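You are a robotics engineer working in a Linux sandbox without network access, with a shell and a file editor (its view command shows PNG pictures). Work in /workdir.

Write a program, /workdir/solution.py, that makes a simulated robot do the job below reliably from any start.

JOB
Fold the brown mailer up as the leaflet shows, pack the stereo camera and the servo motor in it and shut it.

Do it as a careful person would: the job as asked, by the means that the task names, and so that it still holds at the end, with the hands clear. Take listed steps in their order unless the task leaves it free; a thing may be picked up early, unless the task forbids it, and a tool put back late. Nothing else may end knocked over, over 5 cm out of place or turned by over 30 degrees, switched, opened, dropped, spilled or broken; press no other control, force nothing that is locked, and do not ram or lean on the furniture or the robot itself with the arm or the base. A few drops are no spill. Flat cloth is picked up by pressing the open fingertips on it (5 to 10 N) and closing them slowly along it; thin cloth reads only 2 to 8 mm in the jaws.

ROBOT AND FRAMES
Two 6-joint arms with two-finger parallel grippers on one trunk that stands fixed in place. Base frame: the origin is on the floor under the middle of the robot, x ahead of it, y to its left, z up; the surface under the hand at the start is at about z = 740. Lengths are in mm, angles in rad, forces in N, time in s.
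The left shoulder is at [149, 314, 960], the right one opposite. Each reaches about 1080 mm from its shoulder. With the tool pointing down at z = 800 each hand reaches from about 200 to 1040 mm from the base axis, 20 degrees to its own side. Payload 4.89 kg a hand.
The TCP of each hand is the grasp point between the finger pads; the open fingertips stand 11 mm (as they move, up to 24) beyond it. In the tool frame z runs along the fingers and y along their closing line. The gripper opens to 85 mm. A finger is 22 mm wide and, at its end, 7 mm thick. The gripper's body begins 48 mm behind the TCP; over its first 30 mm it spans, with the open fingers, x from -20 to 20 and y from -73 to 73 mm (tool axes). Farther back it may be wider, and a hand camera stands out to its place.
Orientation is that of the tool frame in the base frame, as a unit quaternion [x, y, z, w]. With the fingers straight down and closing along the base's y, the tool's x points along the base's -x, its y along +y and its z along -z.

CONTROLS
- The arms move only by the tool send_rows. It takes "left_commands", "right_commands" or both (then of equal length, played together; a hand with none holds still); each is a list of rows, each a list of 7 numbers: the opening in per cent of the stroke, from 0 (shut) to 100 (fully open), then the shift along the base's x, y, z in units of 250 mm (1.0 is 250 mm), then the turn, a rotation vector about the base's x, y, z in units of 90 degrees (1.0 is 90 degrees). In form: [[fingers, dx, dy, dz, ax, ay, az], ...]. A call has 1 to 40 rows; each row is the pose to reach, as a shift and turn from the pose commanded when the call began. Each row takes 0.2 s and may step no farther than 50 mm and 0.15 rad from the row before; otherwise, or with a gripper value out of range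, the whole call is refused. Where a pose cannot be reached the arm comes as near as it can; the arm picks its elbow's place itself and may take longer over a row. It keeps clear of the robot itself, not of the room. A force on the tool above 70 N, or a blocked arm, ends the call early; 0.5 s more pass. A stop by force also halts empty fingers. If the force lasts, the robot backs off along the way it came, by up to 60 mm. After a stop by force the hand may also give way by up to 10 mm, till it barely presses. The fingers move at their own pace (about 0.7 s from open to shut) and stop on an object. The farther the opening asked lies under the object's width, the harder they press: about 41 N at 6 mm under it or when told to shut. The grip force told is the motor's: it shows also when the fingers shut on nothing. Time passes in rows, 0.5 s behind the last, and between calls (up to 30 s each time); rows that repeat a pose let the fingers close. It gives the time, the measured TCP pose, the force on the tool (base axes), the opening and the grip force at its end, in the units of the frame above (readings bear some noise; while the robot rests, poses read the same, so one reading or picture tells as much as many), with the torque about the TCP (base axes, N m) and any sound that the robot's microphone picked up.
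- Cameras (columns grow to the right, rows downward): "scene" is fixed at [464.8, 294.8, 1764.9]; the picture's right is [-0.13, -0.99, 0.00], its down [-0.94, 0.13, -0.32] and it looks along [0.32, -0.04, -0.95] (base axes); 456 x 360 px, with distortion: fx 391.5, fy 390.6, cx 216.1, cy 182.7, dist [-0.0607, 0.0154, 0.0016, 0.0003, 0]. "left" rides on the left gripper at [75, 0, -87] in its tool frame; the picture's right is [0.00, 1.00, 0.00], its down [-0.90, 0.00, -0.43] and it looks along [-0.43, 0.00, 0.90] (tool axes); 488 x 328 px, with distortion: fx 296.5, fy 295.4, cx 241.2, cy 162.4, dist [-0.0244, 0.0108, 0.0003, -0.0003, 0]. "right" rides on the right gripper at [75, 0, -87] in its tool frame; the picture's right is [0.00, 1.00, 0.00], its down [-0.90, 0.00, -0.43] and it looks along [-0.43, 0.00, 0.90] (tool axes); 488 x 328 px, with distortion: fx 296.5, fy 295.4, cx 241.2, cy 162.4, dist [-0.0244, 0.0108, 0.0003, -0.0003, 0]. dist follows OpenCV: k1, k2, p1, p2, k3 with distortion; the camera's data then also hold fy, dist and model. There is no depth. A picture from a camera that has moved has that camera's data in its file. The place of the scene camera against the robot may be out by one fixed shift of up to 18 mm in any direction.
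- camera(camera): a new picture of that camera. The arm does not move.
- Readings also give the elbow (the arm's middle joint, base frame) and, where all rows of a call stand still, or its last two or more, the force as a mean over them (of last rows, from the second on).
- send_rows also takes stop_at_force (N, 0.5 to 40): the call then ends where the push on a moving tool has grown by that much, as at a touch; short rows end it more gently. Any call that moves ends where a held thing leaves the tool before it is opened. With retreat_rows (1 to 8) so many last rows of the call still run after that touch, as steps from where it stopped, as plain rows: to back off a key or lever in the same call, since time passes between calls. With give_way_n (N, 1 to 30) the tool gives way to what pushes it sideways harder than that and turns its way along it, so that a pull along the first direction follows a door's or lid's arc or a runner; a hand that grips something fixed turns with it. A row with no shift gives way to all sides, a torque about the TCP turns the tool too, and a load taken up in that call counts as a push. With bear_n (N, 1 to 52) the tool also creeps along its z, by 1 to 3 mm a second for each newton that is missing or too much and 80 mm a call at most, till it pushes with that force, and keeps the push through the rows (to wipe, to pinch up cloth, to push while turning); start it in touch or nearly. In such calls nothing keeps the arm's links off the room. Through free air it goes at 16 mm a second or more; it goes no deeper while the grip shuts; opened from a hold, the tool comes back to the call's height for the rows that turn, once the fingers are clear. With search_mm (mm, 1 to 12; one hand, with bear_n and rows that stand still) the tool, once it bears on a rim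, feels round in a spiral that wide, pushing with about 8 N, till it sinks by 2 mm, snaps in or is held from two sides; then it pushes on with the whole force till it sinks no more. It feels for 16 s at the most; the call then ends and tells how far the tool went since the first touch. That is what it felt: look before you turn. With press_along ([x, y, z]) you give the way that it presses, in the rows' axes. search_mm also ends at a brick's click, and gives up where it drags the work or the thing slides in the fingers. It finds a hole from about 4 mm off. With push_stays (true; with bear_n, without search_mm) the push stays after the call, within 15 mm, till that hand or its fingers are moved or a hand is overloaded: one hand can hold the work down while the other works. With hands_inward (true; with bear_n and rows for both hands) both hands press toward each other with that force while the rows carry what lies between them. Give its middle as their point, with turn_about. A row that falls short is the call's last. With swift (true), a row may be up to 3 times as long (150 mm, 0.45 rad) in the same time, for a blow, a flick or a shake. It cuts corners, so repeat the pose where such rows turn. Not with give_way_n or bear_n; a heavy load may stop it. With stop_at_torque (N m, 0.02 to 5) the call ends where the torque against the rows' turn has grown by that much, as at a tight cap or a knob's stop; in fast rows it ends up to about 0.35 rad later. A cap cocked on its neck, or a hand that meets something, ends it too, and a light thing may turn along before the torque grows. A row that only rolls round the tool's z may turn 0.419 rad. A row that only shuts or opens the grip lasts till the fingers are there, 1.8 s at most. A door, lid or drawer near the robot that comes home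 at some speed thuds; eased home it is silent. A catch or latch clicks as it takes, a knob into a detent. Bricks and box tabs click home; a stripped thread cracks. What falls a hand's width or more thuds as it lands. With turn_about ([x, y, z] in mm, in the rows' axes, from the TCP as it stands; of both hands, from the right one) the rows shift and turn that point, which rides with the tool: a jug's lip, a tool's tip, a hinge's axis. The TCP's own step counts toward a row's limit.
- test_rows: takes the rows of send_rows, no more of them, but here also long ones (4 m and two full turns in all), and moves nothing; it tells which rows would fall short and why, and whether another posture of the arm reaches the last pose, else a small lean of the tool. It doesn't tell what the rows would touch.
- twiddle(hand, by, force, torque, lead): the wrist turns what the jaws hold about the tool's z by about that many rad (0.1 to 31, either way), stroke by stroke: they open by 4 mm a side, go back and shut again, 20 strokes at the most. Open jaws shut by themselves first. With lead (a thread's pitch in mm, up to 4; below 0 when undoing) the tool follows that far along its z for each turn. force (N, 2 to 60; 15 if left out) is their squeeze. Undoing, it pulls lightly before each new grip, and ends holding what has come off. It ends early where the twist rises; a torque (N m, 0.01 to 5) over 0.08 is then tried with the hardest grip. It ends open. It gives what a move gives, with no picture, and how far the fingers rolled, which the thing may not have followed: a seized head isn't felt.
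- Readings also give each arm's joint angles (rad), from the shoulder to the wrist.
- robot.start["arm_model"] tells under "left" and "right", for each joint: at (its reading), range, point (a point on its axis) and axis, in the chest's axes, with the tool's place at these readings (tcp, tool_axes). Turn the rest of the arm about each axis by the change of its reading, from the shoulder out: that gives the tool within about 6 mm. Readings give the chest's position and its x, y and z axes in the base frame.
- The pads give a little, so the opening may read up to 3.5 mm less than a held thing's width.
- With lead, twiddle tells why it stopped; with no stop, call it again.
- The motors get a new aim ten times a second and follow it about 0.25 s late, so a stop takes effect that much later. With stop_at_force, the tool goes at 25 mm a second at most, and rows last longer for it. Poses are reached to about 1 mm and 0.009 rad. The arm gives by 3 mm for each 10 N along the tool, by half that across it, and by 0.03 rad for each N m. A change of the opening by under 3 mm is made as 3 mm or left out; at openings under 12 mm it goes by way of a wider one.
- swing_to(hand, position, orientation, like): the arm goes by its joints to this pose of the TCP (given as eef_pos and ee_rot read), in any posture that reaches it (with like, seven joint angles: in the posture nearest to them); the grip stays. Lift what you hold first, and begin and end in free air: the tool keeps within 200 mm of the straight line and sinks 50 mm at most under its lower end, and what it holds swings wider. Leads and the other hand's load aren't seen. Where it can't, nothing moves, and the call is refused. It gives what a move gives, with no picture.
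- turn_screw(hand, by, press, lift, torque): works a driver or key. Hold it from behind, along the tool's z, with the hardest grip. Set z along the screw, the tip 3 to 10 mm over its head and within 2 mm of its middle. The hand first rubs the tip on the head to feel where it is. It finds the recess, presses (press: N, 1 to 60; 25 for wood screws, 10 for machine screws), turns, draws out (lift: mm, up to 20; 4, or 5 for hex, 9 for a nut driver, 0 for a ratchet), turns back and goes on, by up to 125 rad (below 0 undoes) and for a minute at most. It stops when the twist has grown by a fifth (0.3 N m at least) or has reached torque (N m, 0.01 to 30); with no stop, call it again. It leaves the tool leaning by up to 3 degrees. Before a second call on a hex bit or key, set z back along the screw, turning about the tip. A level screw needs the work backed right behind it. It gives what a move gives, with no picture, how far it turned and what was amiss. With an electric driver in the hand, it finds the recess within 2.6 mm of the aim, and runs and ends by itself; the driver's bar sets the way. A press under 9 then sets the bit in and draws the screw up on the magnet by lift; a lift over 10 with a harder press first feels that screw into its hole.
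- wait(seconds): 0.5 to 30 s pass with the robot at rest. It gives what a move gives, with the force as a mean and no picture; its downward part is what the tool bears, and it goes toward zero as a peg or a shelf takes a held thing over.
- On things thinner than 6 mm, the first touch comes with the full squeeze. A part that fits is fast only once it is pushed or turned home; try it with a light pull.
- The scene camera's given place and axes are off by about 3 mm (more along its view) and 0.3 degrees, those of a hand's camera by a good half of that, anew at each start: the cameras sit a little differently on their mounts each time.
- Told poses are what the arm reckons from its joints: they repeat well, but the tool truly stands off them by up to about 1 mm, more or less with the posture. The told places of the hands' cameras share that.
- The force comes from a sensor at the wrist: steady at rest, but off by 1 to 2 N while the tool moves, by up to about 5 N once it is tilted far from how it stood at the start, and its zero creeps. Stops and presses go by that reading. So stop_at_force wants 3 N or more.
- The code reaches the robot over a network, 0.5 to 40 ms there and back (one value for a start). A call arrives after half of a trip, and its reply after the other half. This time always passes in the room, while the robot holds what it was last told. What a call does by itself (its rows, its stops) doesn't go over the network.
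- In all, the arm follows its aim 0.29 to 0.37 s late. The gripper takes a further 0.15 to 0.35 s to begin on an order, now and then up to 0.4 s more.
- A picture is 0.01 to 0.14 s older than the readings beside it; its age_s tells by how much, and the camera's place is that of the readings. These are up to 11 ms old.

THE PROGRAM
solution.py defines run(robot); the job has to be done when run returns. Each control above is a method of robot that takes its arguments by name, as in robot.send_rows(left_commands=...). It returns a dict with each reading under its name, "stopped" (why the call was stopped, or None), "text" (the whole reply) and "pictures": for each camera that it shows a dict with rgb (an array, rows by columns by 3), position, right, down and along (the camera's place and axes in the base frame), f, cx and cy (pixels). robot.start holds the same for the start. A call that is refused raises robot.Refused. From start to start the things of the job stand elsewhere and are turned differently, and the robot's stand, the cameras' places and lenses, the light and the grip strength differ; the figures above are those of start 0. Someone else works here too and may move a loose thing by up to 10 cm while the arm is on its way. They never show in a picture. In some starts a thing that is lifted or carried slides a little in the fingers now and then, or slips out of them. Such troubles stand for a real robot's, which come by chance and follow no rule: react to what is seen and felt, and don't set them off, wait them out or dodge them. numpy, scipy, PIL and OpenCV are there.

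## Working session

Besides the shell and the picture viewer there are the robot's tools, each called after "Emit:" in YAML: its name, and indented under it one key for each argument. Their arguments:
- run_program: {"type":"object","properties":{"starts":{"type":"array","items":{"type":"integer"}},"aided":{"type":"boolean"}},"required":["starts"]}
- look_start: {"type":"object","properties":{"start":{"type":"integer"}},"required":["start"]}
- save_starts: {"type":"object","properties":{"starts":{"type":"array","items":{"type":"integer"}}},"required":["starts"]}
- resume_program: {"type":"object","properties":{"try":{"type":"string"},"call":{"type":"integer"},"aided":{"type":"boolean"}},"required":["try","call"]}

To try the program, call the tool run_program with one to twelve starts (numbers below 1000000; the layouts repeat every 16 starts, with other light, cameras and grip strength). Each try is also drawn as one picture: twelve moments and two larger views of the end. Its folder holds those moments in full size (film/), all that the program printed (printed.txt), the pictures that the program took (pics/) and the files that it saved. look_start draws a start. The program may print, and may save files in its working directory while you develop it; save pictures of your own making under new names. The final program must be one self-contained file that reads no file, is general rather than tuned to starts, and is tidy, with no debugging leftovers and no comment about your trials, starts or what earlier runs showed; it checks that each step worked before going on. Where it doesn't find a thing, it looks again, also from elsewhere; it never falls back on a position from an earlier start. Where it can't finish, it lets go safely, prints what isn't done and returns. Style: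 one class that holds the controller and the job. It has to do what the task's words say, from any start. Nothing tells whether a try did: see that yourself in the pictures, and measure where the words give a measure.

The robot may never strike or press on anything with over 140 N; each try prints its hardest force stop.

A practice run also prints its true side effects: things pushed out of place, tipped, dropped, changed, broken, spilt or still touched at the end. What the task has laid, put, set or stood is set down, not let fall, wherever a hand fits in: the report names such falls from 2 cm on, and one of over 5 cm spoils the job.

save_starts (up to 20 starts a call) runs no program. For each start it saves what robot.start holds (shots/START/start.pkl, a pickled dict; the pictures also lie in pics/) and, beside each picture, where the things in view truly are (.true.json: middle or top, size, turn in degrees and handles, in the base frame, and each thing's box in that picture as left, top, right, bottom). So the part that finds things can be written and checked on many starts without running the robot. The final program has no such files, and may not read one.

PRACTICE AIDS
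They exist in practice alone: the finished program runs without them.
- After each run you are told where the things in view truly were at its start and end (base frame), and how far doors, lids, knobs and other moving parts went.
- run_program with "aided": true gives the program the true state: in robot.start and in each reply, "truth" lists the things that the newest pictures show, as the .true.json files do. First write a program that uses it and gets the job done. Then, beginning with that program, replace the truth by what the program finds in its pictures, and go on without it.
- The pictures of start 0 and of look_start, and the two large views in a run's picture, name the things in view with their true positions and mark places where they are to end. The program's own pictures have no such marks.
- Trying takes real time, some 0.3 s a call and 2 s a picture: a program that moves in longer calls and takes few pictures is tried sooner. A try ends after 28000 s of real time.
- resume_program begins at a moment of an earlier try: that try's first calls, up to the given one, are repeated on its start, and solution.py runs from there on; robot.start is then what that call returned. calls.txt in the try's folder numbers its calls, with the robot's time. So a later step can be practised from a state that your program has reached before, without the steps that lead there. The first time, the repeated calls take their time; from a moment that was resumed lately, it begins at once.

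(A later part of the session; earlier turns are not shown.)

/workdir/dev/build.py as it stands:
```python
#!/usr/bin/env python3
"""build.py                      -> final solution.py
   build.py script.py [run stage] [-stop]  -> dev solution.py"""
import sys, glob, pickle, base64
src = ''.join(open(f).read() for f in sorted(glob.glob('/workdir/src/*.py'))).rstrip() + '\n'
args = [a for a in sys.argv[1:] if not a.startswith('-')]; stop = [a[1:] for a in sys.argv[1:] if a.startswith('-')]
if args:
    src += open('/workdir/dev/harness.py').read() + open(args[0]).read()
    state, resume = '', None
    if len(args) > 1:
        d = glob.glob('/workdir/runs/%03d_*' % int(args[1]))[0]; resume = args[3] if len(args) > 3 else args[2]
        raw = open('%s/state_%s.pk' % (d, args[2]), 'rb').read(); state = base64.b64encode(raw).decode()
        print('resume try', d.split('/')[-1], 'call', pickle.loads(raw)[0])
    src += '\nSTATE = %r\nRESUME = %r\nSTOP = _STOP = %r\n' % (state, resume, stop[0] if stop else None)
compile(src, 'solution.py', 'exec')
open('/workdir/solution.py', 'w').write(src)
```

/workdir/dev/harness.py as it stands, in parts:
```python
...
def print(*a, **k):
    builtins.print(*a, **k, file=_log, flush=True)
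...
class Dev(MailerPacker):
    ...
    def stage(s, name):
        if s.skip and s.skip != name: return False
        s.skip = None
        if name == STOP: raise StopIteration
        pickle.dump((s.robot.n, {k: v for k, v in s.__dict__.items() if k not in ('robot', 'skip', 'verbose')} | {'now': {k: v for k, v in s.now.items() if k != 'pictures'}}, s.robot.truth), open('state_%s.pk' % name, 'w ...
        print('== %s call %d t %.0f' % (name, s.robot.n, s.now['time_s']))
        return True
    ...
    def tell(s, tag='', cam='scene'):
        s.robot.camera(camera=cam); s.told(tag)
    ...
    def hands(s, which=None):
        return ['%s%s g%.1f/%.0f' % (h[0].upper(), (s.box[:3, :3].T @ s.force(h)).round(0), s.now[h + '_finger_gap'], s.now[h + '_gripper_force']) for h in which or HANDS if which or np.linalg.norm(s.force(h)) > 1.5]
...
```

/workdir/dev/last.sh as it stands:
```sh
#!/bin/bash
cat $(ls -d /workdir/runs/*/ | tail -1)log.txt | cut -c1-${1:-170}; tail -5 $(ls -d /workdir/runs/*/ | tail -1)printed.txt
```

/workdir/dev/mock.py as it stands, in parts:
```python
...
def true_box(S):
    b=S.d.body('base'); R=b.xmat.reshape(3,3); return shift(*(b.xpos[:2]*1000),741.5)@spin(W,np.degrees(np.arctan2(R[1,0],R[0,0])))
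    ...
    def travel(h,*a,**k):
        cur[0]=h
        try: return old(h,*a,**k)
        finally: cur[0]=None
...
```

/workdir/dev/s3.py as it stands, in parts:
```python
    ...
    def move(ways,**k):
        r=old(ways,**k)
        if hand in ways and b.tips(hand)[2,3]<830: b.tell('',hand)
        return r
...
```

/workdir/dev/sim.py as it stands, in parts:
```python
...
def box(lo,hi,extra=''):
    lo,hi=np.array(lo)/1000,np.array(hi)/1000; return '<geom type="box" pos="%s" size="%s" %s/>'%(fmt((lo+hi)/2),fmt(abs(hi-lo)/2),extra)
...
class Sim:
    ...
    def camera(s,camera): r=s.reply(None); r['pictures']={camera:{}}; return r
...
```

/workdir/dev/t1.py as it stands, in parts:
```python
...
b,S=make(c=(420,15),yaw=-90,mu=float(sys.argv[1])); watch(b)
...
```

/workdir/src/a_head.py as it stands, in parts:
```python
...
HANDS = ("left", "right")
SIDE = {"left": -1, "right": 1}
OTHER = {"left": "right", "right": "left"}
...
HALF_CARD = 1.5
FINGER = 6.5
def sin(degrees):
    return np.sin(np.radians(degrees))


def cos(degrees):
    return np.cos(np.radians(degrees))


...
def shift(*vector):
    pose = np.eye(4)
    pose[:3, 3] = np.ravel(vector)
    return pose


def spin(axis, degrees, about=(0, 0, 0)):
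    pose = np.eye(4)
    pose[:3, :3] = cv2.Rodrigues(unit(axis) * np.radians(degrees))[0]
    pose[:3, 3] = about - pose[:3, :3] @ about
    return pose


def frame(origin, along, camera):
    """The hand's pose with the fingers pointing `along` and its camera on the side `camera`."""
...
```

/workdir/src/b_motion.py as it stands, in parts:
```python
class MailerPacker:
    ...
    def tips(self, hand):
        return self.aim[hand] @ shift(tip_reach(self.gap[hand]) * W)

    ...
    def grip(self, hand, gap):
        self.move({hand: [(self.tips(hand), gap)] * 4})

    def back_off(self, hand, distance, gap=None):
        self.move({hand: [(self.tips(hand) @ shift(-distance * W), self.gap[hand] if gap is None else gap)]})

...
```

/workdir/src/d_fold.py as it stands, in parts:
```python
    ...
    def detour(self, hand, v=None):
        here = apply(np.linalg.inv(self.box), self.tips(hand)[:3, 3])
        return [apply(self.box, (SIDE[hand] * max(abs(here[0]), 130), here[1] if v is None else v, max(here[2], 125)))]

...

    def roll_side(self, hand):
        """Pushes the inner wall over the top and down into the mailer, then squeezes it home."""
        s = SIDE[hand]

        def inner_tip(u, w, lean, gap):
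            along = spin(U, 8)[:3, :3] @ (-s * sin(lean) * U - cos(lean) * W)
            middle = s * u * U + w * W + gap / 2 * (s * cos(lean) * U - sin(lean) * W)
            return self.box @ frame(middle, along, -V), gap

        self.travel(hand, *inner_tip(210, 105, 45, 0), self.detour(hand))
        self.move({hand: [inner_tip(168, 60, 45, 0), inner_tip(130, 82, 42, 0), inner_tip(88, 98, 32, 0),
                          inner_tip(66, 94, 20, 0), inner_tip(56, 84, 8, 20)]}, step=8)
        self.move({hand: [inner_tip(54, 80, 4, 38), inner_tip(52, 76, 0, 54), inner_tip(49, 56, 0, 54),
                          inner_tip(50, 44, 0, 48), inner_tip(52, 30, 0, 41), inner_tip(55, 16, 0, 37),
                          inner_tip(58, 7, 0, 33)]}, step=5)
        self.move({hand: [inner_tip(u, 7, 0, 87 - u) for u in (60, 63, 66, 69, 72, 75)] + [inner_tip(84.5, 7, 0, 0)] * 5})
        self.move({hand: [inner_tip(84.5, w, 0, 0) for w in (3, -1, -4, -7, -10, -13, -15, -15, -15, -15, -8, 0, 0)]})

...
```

Emit:
resume_program:
  try: "024_start11"
  call: 154
  aided: true

```text
start 11: the program ran to its end; ended at 433 s after 28 calls; force stops 0; side effects: parts mailer right side is still touched; parts mailer right roll is still touched; parts mailer right inner is still touched; picture: runs/029_start11/film.png
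truly, at the start (base frame, mm): brown mailer middle [726.0, 93.0, 741.0], turned -52.0 degrees; stereo camera middle [968.0, -101.0, 750.0], turned -35.0 degrees; brown mailer inside top [730.0, 95.0, 743.0], turned -52.0 degrees; servo motor middle [513.0, 191.0, 749.0], turned 97.0 degrees; brown mailer left inner wall middle [613.0, 236.0, 741.0], turned to 0.0 degrees (shut 90.0, open 0.0); brown mailer left wall top middle [633.0, 211.0, 741.0], turned to 0.0 degrees (shut 90.0, open 0.0); mailer leaflet middle [787.0, -260.0, 873.0], turned 180.0 degrees; stapler arm middle [309.0, -340.0, 781.0], turned to -0.0 degrees (shut 0.0, open 9.0); brown mailer left outer wall middle [653.0, 185.0, 741.0], turned to -0.0 degrees (shut 90.0, open 0.0); brown mailer left front ear middle [595.0, 127.0, 741.0], turned to -0.0 degrees (shut 90.0, open 0.0); brown mailer left back ear middle [723.0, 229.0, 741.0], turned to 0.0 degrees (shut 90.0, open 0.0); stapler middle [310.0, -340.0, 756.0], turned 160.0 degrees; brown mailer right front ear middle [730.0, -44.0, 741.0], turned to -0.0 degrees (shut 90.0, open 0.0); brown mailer left lid wing middle [795.0, 273.0, 741.0], turned to 0.0 degrees (shut 90.0, open 0.0); brown mailer front wall middle [661.0, 41.0, 741.0], turned to 0.0 degrees (shut 90.0, open 0.0); wiring chart middle [790.0, -466.0, 880.0], turned 0.0 degrees
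truly, at the end (base frame, mm): brown mailer middle [359.0, -175.0, 852.0], turned -89.0 degrees; stereo camera middle [968.0, -101.0, 750.0], turned -35.0 degrees; brown mailer inside top [363.0, -174.0, 853.0], turned -89.0 degrees; servo motor middle [245.0, 10.0, 749.0], turned 180.0 degrees; brown mailer right wall top middle [359.0, -195.0, 959.0], turned to -36.6 degrees (shut 90.0, open 0.0); brown mailer right inner wall middle [359.0, -189.0, 934.0], turned to 160.9 degrees (shut 90.0, open 0.0); brown mailer right outer wall middle [359.0, -216.0, 935.0], turned to 90.4 degrees (shut 90.0, open 0.0); brown mailer right front ear middle [327.0, -215.0, 933.0], turned to 90.0 degrees (shut 90.0, open 0.0); brown mailer right lid wing middle [419.0, -164.0, 1000.0], turned to 0.1 degrees (shut 90.0, open 0.0); brown mailer front wall middle [302.0, -155.0, 872.0], turned to 86.7 degrees (shut 90.0, open 0.0); brown mailer lid middle [418.0, -95.0, 930.0], turned to -1.0 degrees (shut 90.0, open 0.0); brown mailer back wall middle [414.0, -153.0, 873.0], turned to 87.0 degrees (shut 90.0, open 0.0); brown mailer tuck flap middle [422.0, -40.0, 985.0], turned to -0.0 degrees (shut 90.0, open 0.0); brown mailer left front ear middle [325.0, -92.0, 810.0], turned to 83.1 degrees (shut 90.0, open 0.0); brown mailer left back ear middle [389.0, -92.0, 810.0], turned to 83.5 degrees (shut 90.0, open 0.0); brown mailer left inner wall middle [356.0, -57.0, 823.0], turned to 74.7 degrees (shut 90.0, open 0.0)
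truly, parts that move: brown mailer left inner wall turns from 90 (shut) to 0 (open) degrees: 0 at the start, 0 to 140.8 on the way, 74.7 at the end; brown mailer left wall top turns from 90 (shut) to 0 (open) degrees: 0 at the start, 0 to 60.1 on the way, 30.6 at the end; stapler arm turns from 0 (shut) to 9 (open) degrees: -0 at the start, -0 to -0 on the way, -0 at the end; brown mailer left outer wall turns from 90 (shut) to 0 (open) degrees: -0 at the start, -0 to 90.5 on the way, 50.6 at the end; brown mailer left front ear turns from 90 (shut) to 0 (open) degrees: -0 at the start, -0 to 91.6 on the way, 83.1 at the end; brown mailer left back ear turns from 90 (shut) to 0 (open) degrees: 0 at the start, 0 to 90 on the way, 83.5 at the end; brown mailer right front ear turns from 90 (shut) to 0 (open) degrees: -0 at the start, -0 to 90.1 on the way, 90 at the end; brown mailer left lid wing turns from 90 (shut) to 0 (open) degrees: 0 at the start, -1.7 to 0 on the way, -1.4 at the end
```

```bash
cd /workdir; dev/last.sh 200
```

```text
== roll call 154 t 366
  T  b90 f88 lbe85 lfe83 li32 lo36 rfe85 ri4 ro50 | d [1. 2.] 1 z742 tilt1  L[ 1.  0. 11.] g14.0/0
   m156 [210.   0. 105.] R[1. 1. 1.] g0.0/21 L[ 1. -1. 12.] g14.0/0
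   m157 [65.9  0.  82.6] R[1. 1. 2.] g19.6/0 L[ 2. -1. 10.] g14.0/0
   m158 [74.5  0.   7. ] R[-2.  1.  2.] g33.3/1 L[ 3. -1. 10.] g14.0/0
   m159 [84.5  0.   7. ] R[-6. -0.  3.] g9.2/22 L[ 2. -0. 10.] g14.0/0
   m160 [84.5  0.   0. ] R[-5.  0.  8.] g9.5/22 L[ 2. -0. 10.] g14.0/0
  T rolled b91 f87 lbe86 lfe82 li32 lo38 rfe89 ri109 ro89 rt70 | d [-2.  0.] 0 z741 tilt0  L[ 2. -0. 10.] g14.0/0 R[-5.  0.  8.] g9.5/22
   m162 [84.5  0.   0. ] R[-0. -1.  1.] g23.5/0 L[ 1. -0. 10.] g14.0/0
   m163 [83.   0.  80.5] R[-5.  0. -0.] g8.1/26 L[ 4. -0.  8.] g14.0/0
   m164 [83.   0.  48.5] R[ 6. -4. 27.] g8.4/26 L[ 1. -0.  9.] g14.0/0
   m165 [83.   0.  56.5] R[ 3. -1.  8.] g8.4/26 L[ 1. -1.  9.] g14.0/0
   m166 [83.   0.  53.9] R[ 4. -2. 15.] g8.4/26 L[ 1. -0.  9.] g14.0/0
  T seated lbe86 lfe81 li32 lo33 l-2 rfe90 ri130 ro90 rt34 | d [-1.  0.] 0 z741 tilt0  L[ 1. -0.  9.] g14.0/0 R[ 4. -2. 15.] g8.4/26
== lroll call 167 t 398
   m168 [-89.2  -8.4 126.3] L[ 1.  0. -0.] g12.9/0 R[ 5. -2. 15.] g8.4/26
  T off b91 f88 lfe81 li32 rfe90 ri130 ro90 rt34 | d [-1.  0.] 0 z741 tilt0  R[ 5. -2. 15.] g8.4/26
   m170 [-210.    0.  105.] L[ 1. -3. -2.] g0.0/21 R[ 4. -2. 15.] g8.4/26
   m171 [-65.9   0.   82.6] L[0. 0. 1.] g19.9/0 R[ 3. -2. 15.] g8.4/26
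   m172 [-74.5   0.    7. ] L[2. 0. 0.] g33.6/1 R[ 3. -2. 15.] g8.4/25
   m173 [-84.5   0.    7. ] L[-3.  1.  0.] g9.2/23 R[ 2. -2. 14.] g8.4/26
   m174 [-84.5   0.    0. ] L[-4.  3.  5.] g9.2/24 R[ 3. -1. 15.] g8.4/26
  T rolled b91 f87 lbe90 lfe90 li119 lo90 lt60 rfe90 ri129 ro90 rt35 | d [-1.  1.] 0 z741 tilt0  L[-4.  3.  5.] g9.2/24 R[ 3. -1. 15.] g8.4/26
   m176 [-84.5   0.    0. ] L[2. 0. 0.] g23.5/1 R[ 2. -2. 14.] g8.4/26
   m177 [-83.    0.   80.5] L[ 1.  0. -0.] g0.0/21 R[-1. -1. 13.] g8.4/26
   m178 [-83.    0.   48.5] L[-3. -5. 34.] g0.0/15 R[-3. -0. 12.] g8.4/26
   m179 [-83.    0.   56.5] L[ 1. -2. 14.] g0.0/16 R[-3. -1. 12.] g8.4/26
  T seated f87 lbe87 lfe91 li90 lo50 lt30 rfe90 ri129 ro90 rt35 | d [-2.  1.] 0 z741 tilt0  L[ 1. -2. 14.] g0.0/16 R[-3. -1. 12.] g8.4/26
== clear call 180 t 430
   m181 [-203.   -60.   216.5] [204.  -60.  213.9] L[ 1. -0. -0.] g0.0/21 R[0. 0. 0.] g4.8/26
  T clear b87 f86 lbe83 lfe83 li74 rfe90 ri160 ro90 rt-36 | d [185.  -58.2] 0 z852 tilt45 
== end call 182 t 433
```

```bash
cd /workdir; cat > dev/s4.py <<'E'
def script(b):
    b.verbose=False
    s=1;hand='right'
    def it(u,w,gap,lean=0):
        along = spin(U, 8)[:3, :3] @ (-s * sin(lean) * U - cos(lean) * W)
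        middle = s * u * U + w * W + gap / 2 * (s * cos(lean) * U - sin(lean) * W)
        return b.box @ frame(middle, along, -V), gap
    def t(tag):
        b.robot.camera(camera=hand); tr=b.robot.truth
        print(tag,[tr['brown mailer right '+n]['now'] for n in ('outer wall','wall top','inner wall')],*b.hands([hand]))
    if b.stage('drag'):
        b.move({hand:[it(82.5,8,0)]*2}); t('centre')
        for k,g in enumerate((10,12,14,12)):
            b.move({hand:[it(82.5-g/2,8,g)]*6}); t('ease %d'%g)
            b.move({hand:[it(82.5-g/2,6,g)]*2}); t('down')
            b.move({hand:[it(82.5,6,0)]*5}); t('shut')
            b.move({hand:[it(82.5,8,0)]*2})
        b.grip(hand,30); t('opened')
E
python dev/build.py dev/s4.py 28 drag
```

```text
resume try 028_start11 call 160
```

Emit:
resume_program:
  try: "028_start11"
  call: 160
  aided: true

```text
start 11: the program ran to its end; ended at 411 s after 32 calls; force stops 0; side effects: parts mailer left front ear is still touched; parts mailer left back ear is still touched; parts mailer right inner is still touched; parts mailer left dust is still touched; picture: runs/030_start11/film.png
truly, at the start (base frame, mm): brown mailer middle [726.0, 93.0, 741.0], turned -52.0 degrees; stereo camera middle [968.0, -101.0, 750.0], turned -35.0 degrees; brown mailer inside top [730.0, 95.0, 743.0], turned -52.0 degrees; servo motor middle [513.0, 191.0, 749.0], turned 97.0 degrees; brown mailer left inner wall middle [613.0, 236.0, 741.0], turned to 0.0 degrees (shut 90.0, open 0.0); brown mailer left wall top middle [633.0, 211.0, 741.0], turned to 0.0 degrees (shut 90.0, open 0.0); mailer leaflet middle [787.0, -260.0, 873.0], turned 180.0 degrees; stapler arm middle [309.0, -340.0, 781.0],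 turned to -0.0 degrees (shut 0.0, open 9.0); brown mailer left outer wall middle [653.0, 185.0, 741.0], turned to -0.0 degrees (shut 90.0, open 0.0); brown mailer left front ear middle [595.0, 127.0, 741.0], turned to -0.0 degrees (shut 90.0, open 0.0); brown mailer left back ear middle [723.0, 229.0, 741.0], turned to 0.0 degrees (shut 90.0, open 0.0); stapler middle [310.0, -340.0, 756.0], turned 160.0 degrees; brown mailer right front ear middle [730.0, -44.0, 741.0], turned to -0.0 degrees (shut 90.0, open 0.0); brown mailer left lid wing middle [795.0, 273.0, 741.0], turned to 0.0 degrees (shut 90.0, open 0.0); brown mailer front wall middle [661.0, 41.0, 741.0], turned to 0.0 degrees (shut 90.0, open 0.0); wiring chart middle [790.0, -466.0, 880.0], turned 0.0 degrees
truly, at the end (base frame, mm): brown mailer middle [414.0, 12.0, 742.0], turned -89.0 degrees; stereo camera middle [968.0, -101.0, 750.0], turned -35.0 degrees; brown mailer inside top [418.0, 12.0, 743.0], turned -89.0 degrees; servo motor middle [245.0, 10.0, 749.0], turned 180.0 degrees; brown mailer right outer wall middle [415.0, -76.0, 772.0], turned to 89.1 degrees (shut 90.0, open 0.0); brown mailer right inner wall middle [415.0, -64.0, 775.0], turned to 99.1 degrees (shut 90.0, open 0.0); brown mailer right front ear middle [384.0, -73.0, 771.0], turned to 89.4 degrees (shut 90.0, open 0.0); brown mailer right wall top middle [415.0, -73.0, 802.0], turned to 69.4 degrees (shut 90.0, open 0.0); brown mailer left front ear middle [382.0, 99.0, 770.0], turned to 84.2 degrees (shut 90.0, open 0.0); brown mailer left back ear middle [442.0, 99.0, 769.0], turned to 87.0 degrees (shut 90.0, open 0.0); brown mailer left outer wall middle [412.0, 124.0, 760.0], turned to 38.6 degrees (shut 90.0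, open 0.0); brown mailer left wall top middle [412.0, 150.0, 780.0], turned to 1.2 degrees (shut 90.0, open 0.0); brown mailer left inner wall middle [411.0, 161.0, 810.0], turned to 32.0 degrees (shut 90.0, open 0.0); brown mailer left lid wing middle [467.0, 112.0, 853.0], turned to -1.5 degrees (shut 90.0, open 0.0); brown mailer front wall middle [359.0, 12.0, 771.0], turned to 89.3 degrees (shut 90.0, open 0.0); brown mailer right lid wing middle [470.0, -85.0, 854.0], turned to 0.1 degrees (shut 90.0, open 0.0)
truly, parts that move: brown mailer left inner wall turns from 90 (shut) to 0 (open) degrees: 0 at the start, 0 to 32.1 on the way, 32 at the end; brown mailer left wall top turns from 90 (shut) to 0 (open) degrees: 0 at the start, 0 to 1.3 on the way, 1.2 at the end; stapler arm turns from 0 (shut) to 9 (open) degrees: -0 at the start, -0 to -0 on the way, -0 at the end; brown mailer left outer wall turns from 90 (shut) to 0 (open) degrees: -0 at the start, -0 to 38.9 on the way, 38.6 at the end; brown mailer left front ear turns from 90 (shut) to 0 (open) degrees: -0 at the start, -0 to 84.2 on the way, 84.2 at the end; brown mailer left back ear turns from 90 (shut) to 0 (open) degrees: 0 at the start, 0 to 87 on the way, 87 at the end; brown mailer right front ear turns from 90 (shut) to 0 (open) degrees: -0 at the start, -0 to 90 on the way, 89.4 at the end; brown mailer left lid wing turns from 90 (shut) to 0 (open) degrees: 0 at the start, -1.6 to 0 on the way, -1.5 at the end
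```

```bash
cd /workdir; dev/last.sh 200
```

```text
== drag call 160 t 384
centre [90.0, 69.7, 110.4] R[-0.  1.  1.] g9.2/20
ease 10 [89.8, 69.6, 108.1] R[-3.  1.  0.] g11.5/2
down [89.8, 69.6, 108.1] R[-1.  0.  3.] g11.5/2
shut [90.0, 69.3, 110.7] R[1. 0. 2.] g9.2/20
ease 12 [89.8, 69.4, 108.6] R[-1. -0.  0.] g12.3/0
down [89.8, 69.5, 108.5] R[-2.  0.  1.] g12.3/0
shut [90.0, 69.2, 110.9] R[ 1. -1.  1.] g9.2/26
ease 14 [89.8, 69.6, 107.4] R[-1. -0. -0.] g14.3/1
down [89.8, 69.6, 107.3] R[-0.  0.  1.] g14.3/0
shut [90.0, 69.3, 110.8] R[ 0. -0.  0.] g9.2/26
ease 12 [89.8, 69.5, 108.0] R[-2. -1.  0.] g12.3/1
down [89.8, 69.5, 108.0] R[-1. -1.  0.] g12.3/1
shut [90.0, 69.4, 110.6] R[ 1. -0.  3.] g9.2/26
opened [89.1, 69.4, 99.1] R[-1. -0.  0.] g30.5/0
== end call 192 t 411
```

```bash
cd /workdir
python - <<'E'
p='/workdir/src/d_fold.py'; s=open(p).read()
i=s.index("    def roll_side(self, hand):")
s=s[:i]+'''    def on_top(self, hand, u, w, lean):
        s = SIDE[hand]
        return self.box @ frame((s * u, -12, w), (-s * sin(lean), 0, -cos(lean)), s * U), 0

    def fold_top(self, hand):
        """Pushes the outer wall upright, folds its narrow top over the ears and stays bearing on it."""
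        self.travel(hand, *self.on_top(hand, 225, 75, 40), self.detour(hand, -12))
        self.move({hand: [self.on_top(hand, *place) for place in
                          ((205, 52, 40), (170, 48, 40), (135, 62, 40), (116, 67, 32), (101, 72, 18))]}, step=10)
        self.move({hand: [self.on_top(hand, *place) for place in
                          ((94, 67, 10), (89, 59, 5), (86, 53.5, 4), (86, 53.5, 4))]}, step=2.5)

    def lock_side(self, side):
        """The other hand swings the inner wall down until its tabs are over their slots, and the top is pressed home."""
        s, hand = SIDE[side], OTHER[side]

        def push(slope, off=0.0, reach=43.0):
            down, normal = np.array([-s * cos(slope), 0, -sin(slope)]), np.array([-s * sin(slope), 0, cos(slope)])
            hinge = np.array([81 * s, -8, np.interp(slope, (70, 86), (59.5, 61.5))])
            tip = hinge + reach * down + (HALF_CARD + FINGER * abs(sin(slope - 52)) + off) * normal
            return self.box @ frame(tip, (s * sin(52), 0, -cos(52)), -V), 0

        self.travel(hand, shift(25 * W) @ push(-10)[0], 0, self.detour(hand, -12))
        self.move({hand: [push(slope) for slope in range(-10, 71, 10)]}, step=8)
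        self.move({hand: [push(80), push(90), push(90, -4), push(90, -4, 46)]}, step=2.5)
        self.move({side: [self.on_top(side, 86, 49.5, 2)] * 5})
        self.move({hand: [push(90, 12), push(10, 25)]}, step=15)
'''
open(p,'w').write(s)
E
cat > dev/s3.py <<'E'
def look(b,tag,cam='scene'):
    b.tell(tag,cam); b.box=b.true_box()
def film(b,cam):
    old=b.move
    def move(ways,**k):
        r=old(ways,**k)
        b.tell('',cam)
        return r
    b.move=move
def script(b):
    b.verbose=True
    if b.stage('roll'):
        look(b,'')
        film(b,'right'); b.fold_top('right'); del b.move
    if b.stage('rlock'):
        b.back_off('left',80)
        film(b,'left'); b.lock_side('right'); del b.move
    if b.stage('ltop'):
        b.move({'right':[b.on_top('right',86,55,4)]*2})
        film(b,'left'); b.fold_top('left'); del b.move
    if b.stage('llock'):
        b.back_off('right',80)
        film(b,'right'); b.lock_side('left'); del b.move
    if b.stage('clear'):
        b.back_off('left',80)
        b.move({h:[(shift(b.box[:3,:3]@(120*SIDE[h],-60,60))@b.tips(h),0)] for h in HANDS}); look(b,'clear')
E
cat dev/t1.py dev/mock.py; sed -n 1,172p dev/sim.py
```

```text
import sys; sys.path.insert(0,'/workdir/dev')
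from mock import *
b,S=make(c=(420,15),yaw=-90,mu=float(sys.argv[1])); watch(b)
view={'eye':(-150,-430,300),'at':(0,0,70),'f':1.1,'arms':0}
def sh(t): S.shot(t,**view); rep(b,t); print('   ',S.tag)
old=b.bend
def bend(*a,**k):
    old(*a,**k)
    if k.get('hold'): sh('bend')
b.bend=bend
def hk(k):
    S.tag='m%d'%k
    if len(sys.argv)>2 and int(sys.argv[2])<=k<=int(sys.argv[3]): rep(b,k)
hook(b,hk)
try:
    b.raise_front_wall(); sh('front')
    b.hold_front('right'); sh('hold')
    b.raise_back_wall('left'); sh('back')
    b.fold_back_ear('left'); sh('lbe')
    b.fold_front_ear('left'); sh('lfe')
    b.hold_front('left'); sh('swap')
    b.fold_front_ear('right'); sh('rfe')
    b.fold_back_ear('right'); sh('rbe')
    b.raise_side('right'); sh('rside')
    b.hold_front('right'); sh('swap')
    b.raise_side('left'); sh('lside')
    save(b,'sides')
finally:
    S.film(cols=5); print(*[(k,v) for k,v in S.warn.items() if 'force' not in k[1] and not('joint' in k[1] and v>.08)],sep='\n')
import sys,glob; sys.path.insert(0,'/workdir/dev')
import sim
from sim import Sim
exec(''.join(open(f).read() for f in sorted(glob.glob('/workdir/src/*.py'))),globals())
np.set_printoptions(precision=1,suppress=True,linewidth=200)
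def true_box(S):
    b=S.d.body('base'); R=b.xmat.reshape(3,3); return shift(*(b.xpos[:2]*1000),741.5)@spin(W,np.degrees(np.arctan2(R[1,0],R[0,0])))
def make(**k):
    S=Sim(**k); S.start['chest position']=[0,0,960]; b=MailerPacker(S); b.box=true_box(S); b.S=S
    for n,a in k.get('sets',{}).items(): b.folds[LONG[n]]=a
    return b,S
LONG={'fw':'front','bw':'back','l':'lid','tf':'tuck'}
for c,w in(('l','left'),('r','right')):
    for k,v in(('fe','front ear'),('be','back ear'),('lw','wing'),('ow','outer'),('wt','top'),('iw','inner')): LONG[c+k]=w+' '+v
def rep(b,t=''):
    S=b.S; D=np.linalg.inv(b.box)@true_box(S)
    print(t,' '.join('%s%d'%(k,a) for k,a in S.angles().items() if abs(a)>2),'| d',D[:2,3],'%.1f'%np.degrees(np.arctan2(D[1,0],D[0,0])),'z%.1f'%(S.d.body('base').xpos[2]*1000-741.5),*['%s%s g%.0f'%(h[0],(b.box[:3,:3].T@b.force(h)).round(0),b.now[h+'_finger_gap']) for h in HANDS if np.linalg.norm(b.force(h))>.7])
def hook(b,f):
    old=b.move; n=[0]
    def move(*a,**k):
        r=old(*a,**k); n[0]+=1
        if r: print('STOP',r)
        f(n[0]); return r
    b.move=move
def watch(b):
    """warn where a hand comes near the card while it travels"""
    import mujoco; S=b.S; old=b.travel; oc=S.clear; cur=[None]
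    def travel(h,*a,**k):
        cur[0]=h
        try: return old(h,*a,**k)
        finally: cur[0]=None
    def clear():
        oc()
        if cur[0]:
            v=1000*min(mujoco.mj_geomDistance(S.m,S.d,a,c,.03,None) for a in S.geoms[cur[0]] for c in S.cards)
            if v<8: S.note('travel '+cur[0],v)
    b.travel=travel; S.clear=clear
def save(b,f):
    import pickle; S=b.S
    pickle.dump((S.d.qpos.copy(),S.m.qpos_spring.copy(),S.m.jnt_stiffness.copy(),S.m.dof_damping.copy(),S.latched,S.cmd,S.q,S.g,S.gap,{k:v for k,v in b.__dict__.items() if k in('aim','gap','box','folds','now')}),open('/tmp/%s.pk'%f,'wb'))
def load(f,**k):
    import pickle; b,S=make(**k)
    S.d.qpos[:],S.m.qpos_spring[:],S.m.jnt_stiffness[:],S.m.dof_damping[:],S.latched,S.cmd,S.q,S.g,S.gap,d=pickle.load(open('/tmp/%s.pk'%f,'rb')); b.__dict__.update(d)
    for h in HANDS: S.aim(h,*S.cmd[h]); S.arm(h)
    S.step(.2); return b,S
"""Rough mock-up of the mailer and the two hands, from measurements."""
import numpy as np, mujoco, pickle, cv2
from scipy.spatial.transform import Rotation as Rot
from PIL import Image
AM=pickle.load(open('/workdir/shots/0/start.pkl','rb'))['arm_model']
J=[0,1,3,4,5,6]
def fk(h,q):
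    a=AM[h]; R=np.eye(3); t=np.zeros(3); pts=[]; ax=[]
    for k,j in enumerate(J):
        p=np.array(a['point'][j]); w=np.array(a['axis'][j]); w/=np.linalg.norm(w)
        pts.append(R@p+t); ax.append(R@w)
        S=Rot.from_rotvec(w*(q[k]-a['at'][j])).as_matrix(); t=R@(p-S@p)+t; R=R@S
    up=np.array([0,0,960.])
    return R@a['tcp']+t+up,R@Rot.from_matrix(np.array(a['tool_axes']).T).as_matrix(),np.array(pts)+up,np.array(ax)
def ik(h,p,R,q):
    q=np.array(q,float)
    for it in range(60):
        P,S,pts,ax=fk(h,q); e=np.r_[(p-P)/300,Rot.from_matrix(R@S.T).as_rotvec()]
        if np.abs(e).max()<1e-4: break
        Jm=np.vstack([np.cross(ax,P-pts).T/300,ax.T]); q+=np.clip(np.linalg.solve(Jm.T@Jm+1e-4*np.eye(6),Jm.T@e),-.3,.3)
    return q,np.abs(e).max()
def capsules(h,q):
    P,S,p,a=fk(h,q); el=p[2]+a[2]*((p[1]-p[2])@a[2]); w1=p[3]+a[3]*((p[2]-p[3])@a[3]); z=S[:,2]; n=(p[4]-w1)/np.linalg.norm(p[4]-w1); c=P-242*z; d=(c-p[4])/np.linalg.norm(c-p[4])
    return [(p[1],el,58),(el,p[2],58),(p[2],w1,45),(w1-n*20,p[4],43),(p[4]-d*20,c,41),(c-z*20,P-z*170,41)]
def fmt(v): return ' '.join('%.6g'%x for x in np.ravel(v))
MESH=[]
def hull(pts,extra=''):
    MESH.append('<mesh name="m%d" vertex="%s"/>'%(len(MESH),fmt(np.array(pts)/1000))); return '<geom type="mesh" mesh="m%d" %s/>'%(len(MESH)-1,extra)
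def box(lo,hi,extra=''):
    lo,hi=np.array(lo)/1000,np.array(hi)/1000; return '<geom type="box" pos="%s" size="%s" %s/>'%(fmt((lo+hi)/2),fmt(abs(hi-lo)/2),extra)
def plate(poly): return hull([(x,y,z) for x,y in poly for z in(-1.45,1.45)],'class="card"')
CREASE={}
def panel(name,piv,axis,L,polys,kids=''):
    CREASE[name]=L
    return '<body name="%s"><joint name="%s" pos="%s" axis="%s" stiffness="%g" damping="%g" armature="2e-5" range="-2 3.2"/>%s%s</body>'%(name,name,fmt(np.r_[piv,0]/1000),fmt(axis),.84*L/1000,.012*L/1000,''.join(plate(p) for p in polys),kids)
def rectp(a,b,c,d): return [(a,c),(b,c),(b,d),(a,d)]
EAR=[(0,2.5),(46,2.5),(49.5,5),(49.5,41),(23,55.5),(0,57)]
def mailer_xml():
    S=(('r',1),('l',-1))
    ears=lambda n,t:''.join(panel(c+n+'e',[85*s,0],[0,-s,0],55,[[(s*(85+a),t*(54+h)) for a,h in EAR]]) for c,s in S)
    x=panel('fw',[0,-54],[-1,0,0],170,[rectp(-85,85,-112.5,-54)],ears('f',-1))
    wings=''.join(panel(c+'lw',[77*s,0],[0,-s,0],95,[[(s*a,v) for a,v in[(77,116),(83,116.5),(98,126),(114,141),(126.5,160),(126.5,194),(77,211)]]]) for c,s in S)
    tuck=panel('tf',[0,217.5],[1,0,0],146,[[(s*a,v) for s in(1,-1) for a,v in[(73,217.5),(73,251),(67,265),(53,270.5)]]])
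    x+=panel('bw',[0,54],[1,0,0],170,[rectp(-85,85,54,113)],ears('b',1)+panel('l',[0,113],[1,0,0],154,[rectp(-77,77,113,217.5)],wings+tuck))
    for c,s in S:
        inner=panel(c+'iw',[154*s,0],[0,-s,0],102,[[(154*s,-51),(211*s,-48),(211*s,48),(154*s,51)]])
        x+=panel(c+'ow',[88*s,0],[0,-s,0],108,[rectp(88*s,147*s,-55,55)],panel(c+'wt',[147*s,0],[0,-s,0],104,[rectp(147*s,154*s,-52,52)],inner))
    return '<body name="base"><freejoint name="base"/>%s%s</body>'%(plate(rectp(-88,88,-54,54)),x)
def hand_xml(h):
    G='class="%s"'%h; f=''
    for n,s in(('a',1),('b',-1)):
        H=lambda pts,w,e='':hull([(x,s*y,z) for y,z in pts for x in(-w,w)],G+e)
        pad=box([-11,s*42.6,-26.5],[11,s*49,11],G+' rgba=".7 .7 .8 1" name="%spad%s"'%(h,n))
        fol=H([(49,5),(55,4),(74,-38),(70,-46),(46,-38),(46,-27)],9)
        jt=lambda k,y,z:'<joint name="%s%s%s" pos="0 %g %g" axis="%d 0 0" armature=".002" damping=".05"/>'%(h,n,k,s*y/1000,z/1000,s)
        f+='<body gravcomp="1">'+jt(1,13.2,-77.5)+H([(6,-80),(15,-86),(56,-36),(45,-27)],19)+'<body gravcomp="1">'+jt(2,50.2,-33.5)+pad+fol+'</body></body>'
        f+='<body gravcomp="1">'+jt(3,30.6,-83.5)+H([(56,-92),(69,-94),(76,-38),(62,-34)],13)+H([(30,-90),(60,-92),(60,-75),(30,-77)],6)+'</body>'
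    g=hull([(x,s*y,z) for y,z in[(22,-50),(42,-83),(36,-103)] for s in(1,-1) for x in(-14,14)],G)+'<geom %s type="cylinder" size=".038 .045" pos="0 0 -.147"/>'%G
    g+=box([-55,-16,-122],[-30,16,-85],G)+'<geom %s type="box" size=".015 .016 .015" pos=".083 0 -.101" euler="0 -.45 0" rgba=".8 .3 .3 1"/><geom %s type="capsule" size=".006" fromto=".035 0 -.123 .075 0 -.106"/>'%(G,G)
    return '<body name="%s" gravcomp="1"><freejoint name="%s"/><inertial pos="0 0 0" mass="2" diaginertia=".02 .02 .02"/><site name="%s"/>%s%s</body><body name="%sT" mocap="true"><site name="%sT"/></body>'%(h,h,h,g,f,h,h)+''.join('<body mocap="true" name="%sC%d"><geom name="%sC%d" type="capsule" size=".04 .1" contype="0" conaffinity="0" rgba=".5 .6 .75 1" group="1"/></body>'%(h,k,h,k) for k in range(6))
NAMES={'fw':'front wall','bw':'back wall','l':'lid','tf':'tuck flap'}
for c,w in(('l','left'),('r','right')):
    for k,v in(('fe','front ear'),('be','back ear'),('lw','lid wing'),('ow','outer wall'),('wt','wall top'),('iw','inner wall')): NAMES[c+k]=w+' '+v
class Sim:
    class Refused(Exception): pass
    def __init__(s,c=(440,55),yaw=-90,sets={},mu=.7,mut=.6,keep=.48,leaflet=True):
        MESH.clear(); eq=act=''
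        for h in('left','right'):
            for k in range(6): act+='<position name="%s%d" site="%s" refsite="%sT" gear="%s" kp="%g" kv="%g"/>'%(h,k,h,h,fmt(np.eye(6)[k]),[6600,6600,3300,33,33,33][k],[200,200,150,1.3,1.3,1.3][k])
            act+='<position name="%sg" joint="%sa1" kp="60" kv="2" forcerange="-4.5 4.5"/>'%(h,h)
            for j,sg in(('a2',-1),('a3',1),('b1',1),('b2',-1),('b3',1)): eq+='<joint joint1="%s%s" joint2="%sa1" polycoef="0 %d 0 0 0" solref=".002 1" solimp=".99 .999 .001"/>'%(h,j,h,sg)
        bodies=mailer_xml()+hand_xml('left')+hand_xml('right')
        if leaflet: bodies+=hull([(x,y,z) for x in(530,980) for y,z in[(-150,740),(-345,1005),(-345,740)]],'name="leaflet" contype="0" conaffinity="0" rgba="1 1 1 1"')
        xml='''<mujoco><compiler angle="radian"/><option noslip_iterations="3" timestep=".001" integrator="implicitfast" cone="elliptic" impratio="10"/>
<default><geom solref=".003 1" solimp=".95 .99 .001"/><default class="card"><geom density="170" friction=".45" rgba=".8 .6 .38 1" contype="1" conaffinity="15"/></default>
<default class="left"><geom contype="2" conaffinity="1" density="500" friction="%g" rgba=".3 .35 .3 1"/></default><default class="right"><geom contype="4" conaffinity="1" density="500" friction="%g" rgba=".3 .3 .4 1"/></default></default>
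<asset>%s</asset><worldbody><geom name="table" type="plane" size="2 2 .1" pos="0 0 .74" contype="8" conaffinity="7" friction="%g" rgba=".85 .85 .8 1"/>%s</worldbody><equality>%s</equality><actuator>%s</actuator></mujoco>'''%(mu,mu,''.join(MESH),mut,bodies,eq,act)
        s.m=m=mujoco.MjModel.from_xml_string(xml); s.d=d=mujoco.MjData(m); s.keep=keep
        d.joint('base').qpos[:]=np.r_[c[0]/1000,c[1]/1000,.7415,np.cos(np.radians(yaw/2)),0,0,np.sin(np.radians(yaw/2))]
        s.adr=np.array([m.joint(n).qposadr[0] for n in CREASE]); s.names=list(CREASE)
        for n,a in sets.items(): d.joint(n).qpos[0]=m.qpos_spring[m.joint(n).qposadr[0]]=np.radians(a)
        s.cmd={}; s.q={}; s.g={}; s.gap={}; s.frames=[]; s.warn={}; s.tag=''; s.latched=set()
        for h,y in(('left',300),('right',-200)):
            s.cmd[h]=(np.array([450,y,1080.]),np.diag([-1.,1,-1])); s.q[h]=np.array(AM[h]['at'])[J]; s.g[h]=s.gap[h]=85.
            d.joint(h).qpos[:]=np.r_[s.cmd[h][0]/1000,0,0,1,0]; s.aim(h,*s.cmd[h]); s.arm(h)
        s.geoms={h:[g for g in range(m.ngeom) if m.geom_contype[g]==(2 if h=='left' else 4)] for h in s.cmd}
        s.caps={h:[m.geom('%sC%d'%(h,k)).id for k in range(6)] for h in s.cmd}; s.cards=[g for g in range(m.ngeom) if m.geom_contype[g]==1]
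        s.step(.1); s.start=s.reply(None); s.start['arm_model']=AM
    def aim(s,h,p,R):
        i=s.m.body(h+'T').mocapid[0]; s.d.mocap_pos[i]=p/1000; s.d.mocap_quat[i]=Rot.from_matrix(R).as_quat(scalar_first=True)
    def note(s,k,v):
        k=(s.tag,k); s.warn[k]=min(s.warn.get(k,1e9),round(float(v),2))
    def arm(s,h):
        q,e=ik(h,*s.cmd[h],s.q[h]); s.q[h]=q; rg=np.array(AM[h]['range'])[J]; mg=np.minimum(q-rg[:,0],rg[:,1]-q)
        if e>1e-3: s.note(h+' unreachable',-e)
        if mg.min()<.15: s.note(h+' joint %d'%(mg.argmin()+1),mg.min())
        if abs(np.sin(q[4]))<.35: s.note(h+' singular',abs(np.sin(q[4])))
        for k,(a,b,r) in enumerate(capsules(h,q)):
            i=s.m.body('%sC%d'%(h,k)).mocapid[0]; s.d.mocap_pos[i]=(a+b)/2000; g=s.m.geom('%sC%d'%(h,k)); g.size[:2]=r/1000,np.linalg.norm(b-a)/2000; s.m.geom_rbound[g.id]=g.size[:2].sum()
            s.d.mocap_quat[i]=Rot.align_vectors([b-a],[[0,0,1]])[0].as_quat(scalar_first=True)
    def clear(s):
        D=lambda A,B:1000*min(mujoco.mj_geomDistance(s.m,s.d,a,b,.05,None) if np.linalg.norm(s.d.geom_xpos[a]-s.d.geom_xpos[b])<s.m.geom_rbound[a]+s.m.geom_rbound[b]+.03 or not s.m.geom_rbound[b] else .05 for a in A for b in B)
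        L,R=[s.geoms[h]+s.caps[h] for h in('left','right')]
        v=D(L,R)
        if v<25:
            nm=lambda g:(s.m.geom(g).name or 'g%d'%(g-min(s.geoms['left' if g in L else 'right'])))
            a,b=min(((a,b) for a in L for b in R),key=lambda p:D([p[0]],[p[1]])); s.note('hands %s %s'%(nm(a),nm(b)),v)
        for k,v,lim in(('arm-table',D(s.caps['left']+s.caps['right'],[0]),30),('arm-card',D(s.caps['left']+s.caps['right'],s.cards),10)):
            if v<lim: s.note(k,v)
        try:
            v=D(L+R,[s.m.geom('leaflet').id])
            if v<25: s.note('leaflet',v)
        except KeyError: pass
    def step(s,T):
        m,d=s.m,s.d
        for k in range(int(round(T/.02))):
            for h in s.cmd:
                s.gap[h]+=np.clip(s.g[h]-s.gap[h],-2.4,2.4); g=s.gap[h] if s.gap[h]>.1 else -3
                d.actuator(h+'g').ctrl=.6992-np.arcsin((g/2-5.55)/57.5)
            th=d.qpos[s.adr]; st=m.qpos_spring[s.adr]; up=s.keep*th-.1
            m.qpos_spring[s.adr]=np.where((up>st)&(th>0),st+(up-st)*.06,np.where(th<st-.45,st+(th+.45-st)*.03,st))
            mujoco.mj_step(m,d,20)
            for c in'lr':
                a=np.degrees([d.joint(c+k).qpos[0] for k in('ow','wt','iw')])
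                if c not in s.latched and abs(a-90).max()<15 and abs(a.sum()-270)<5:
                    s.latched.add(c); s.sound='a click'
                    for k in('ow','wt','iw'): j=m.joint(c+k); j.stiffness=3.; j.damping=.01; m.qpos_spring[j.qposadr[0]]=np.pi/2
    def force(s,h):
        R=s.d.site(h+'T').xmat.reshape(3,3); return -R@np.array([s.d.actuator(h+str(k)).force[0] for k in range(3)])
    def angles(s): return {n:int(round(np.degrees(s.d.qpos[a]))) for n,a in zip(s.names,s.adr)}
    def reply(s,stop):
        r={'stopped':stop,'text':getattr(s,'sound',''),'time_s':round(s.d.time,1),'pictures':{}}; s.sound=''
        for h in s.cmd:
            r[h+'_eef_pos']=list(s.d.site(h).xpos*1000); r[h+'_ee_rot']=list(Rot.from_matrix(s.d.site(h).xmat.reshape(3,3)).as_quat()); r[h+'_force']=list(s.force(h))
            r[h+'_finger_gap']=round(max(0,2*(57.5*np.sin(.6992-s.d.joint(h+'a1').qpos[0])+5.55)),1); r[h+'_joint angles']=list(np.insert(s.q[h],2,0))
        b=s.d.body('base'); R=b.xmat.reshape(3,3)
        r['truth']=[{'name':'brown mailer','centre':list(np.round(b.xpos*1000,1)),'yaw':round(np.degrees(np.arctan2(R[1,0],R[0,0])),1),'tilt':round(np.degrees(np.arccos(min(1,R[2,2]))))}]+[{'name':'brown mailer '+NAMES[n],'now':a} for n,a in s.angles().items()]
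        return r
    def send_rows(s,left_commands=None,right_commands=None,stop_at_force=None,**kw):
        C={h:c for h,c in(('left',left_commands),('right',right_commands)) if c}; base=dict(s.cmd); f0={h:s.force(h) for h in C}
        for i in range(len(next(iter(C.values())))):
            old=dict(s.cmd); new={}; n=10
            for h,c in C.items():
                r=np.array(c[i]); s.g[h]=r[0]*.85; new[h]=(base[h][0]+r[1:4]*250,Rot.from_rotvec(r[4:]*np.pi/2).as_matrix()@base[h][1])
                dist=np.linalg.norm(new[h][0]-old[h][0]); assert dist<=50.01 and Rot.from_matrix(new[h][1]@old[h][1].T).magnitude()<=.1501
                if stop_at_force: n=max(n,int(dist/.5))
            rv={h:Rot.from_matrix(new[h][1]@old[h][1].T).as_rotvec() for h in C}
            for k in range(1,n+1):
                for h in C: s.cmd[h]=(old[h][0]+(new[h][0]-old[h][0])*k/n,Rot.from_rotvec(rv[h]*k/n).as_matrix()@old[h][1]); s.aim(h,*s.cmd[h])
                s.step(.02)
                for h in C:
                    if np.linalg.norm(s.force(h))>70 or (stop_at_force and np.linalg.norm(s.force(h)-f0[h])>stop_at_force):
                        s.cmd[h]=(s.d.site(h).xpos*1000,s.cmd[h][1]); s.aim(h,*s.cmd[h]); s.step(.5); return s.reply('stopped in row %d (%s hand): the force on the tool changed by as much as was asked'%(i+1,h))
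            for h in C: s.arm(h)
            s.clear()
            for h in s.cmd:
                f=np.linalg.norm(s.force(h))
                if f>25: s.note(h+' force',-f)
        s.step(.5); return s.reply(None)
    def wait(s,seconds): s.step(min(seconds,2)); return s.reply(None)
    def camera(s,camera): r=s.reply(None); r['pictures']={camera:{}}; return r
    def shot(s,tag='',eye=(250,-300,220),at=(0,0,45),f=1.25,W=380,H=300,arms=0):
        b=s.d.body('base'); R=b.xmat.reshape(3,3); R=Rot.from_euler('z',np.arctan2(R[1,0],R[0,0])).as_matrix(); o=np.r_[b.xpos[:2],.74]
        e=o+R@eye/1000; al=o+R@at/1000-e; al/=np.linalg.norm(al); rt=np.cross(al,[0,0,1]); rt/=np.linalg.norm(rt); dn=np.cross(al,rt)
        x,y=np.meshgrid(np.arange(W)-W/2,np.arange(H)-H/2); v=al*f*W+x[...,None]*rt+y[...,None]*dn; v=(v/np.linalg.norm(v,axis=2,keepdims=True)).reshape(-1,3)
        gid=np.zeros(W*H,np.int32); dist=np.zeros(W*H); nrm=np.zeros(W*H*3)
        mujoco.mj_multiRay(s.m,s.d,e,v.ravel(),np.array([1,arms,0,0,0,0],np.uint8),True,-1,gid,dist,nrm,W*H,5.)
        l=-al*.5+np.array([0,0,.8])+rt*.35; im=s.m.geom_rgba[gid,:3]*(.45+.55*np.abs(nrm.reshape(-1,3)@(l/np.linalg.norm(l))))[:,None]; im[gid<0]=1
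        im=im.reshape(H,W,3); g=gid.reshape(H,W); im[1:][g[1:]!=g[:-1]]*=.4; im[:,1:][g[:,1:]!=g[:,:-1]]*=.4
        im=(np.clip(im,0,1)*255).astype(np.uint8); cv2.putText(im,str(tag),(3,14),0,.5,(200,0,0)); s.frames.append(im)
    def film(s,f='/workdir/pics/sim.png',cols=4):
        F=s.frames+[s.frames[0]*0]*(-len(s.frames)%cols); Image.fromarray(np.vstack([np.hstack(F[i:i+cols]) for i in range(0,len(F),cols)])).save(f)
```

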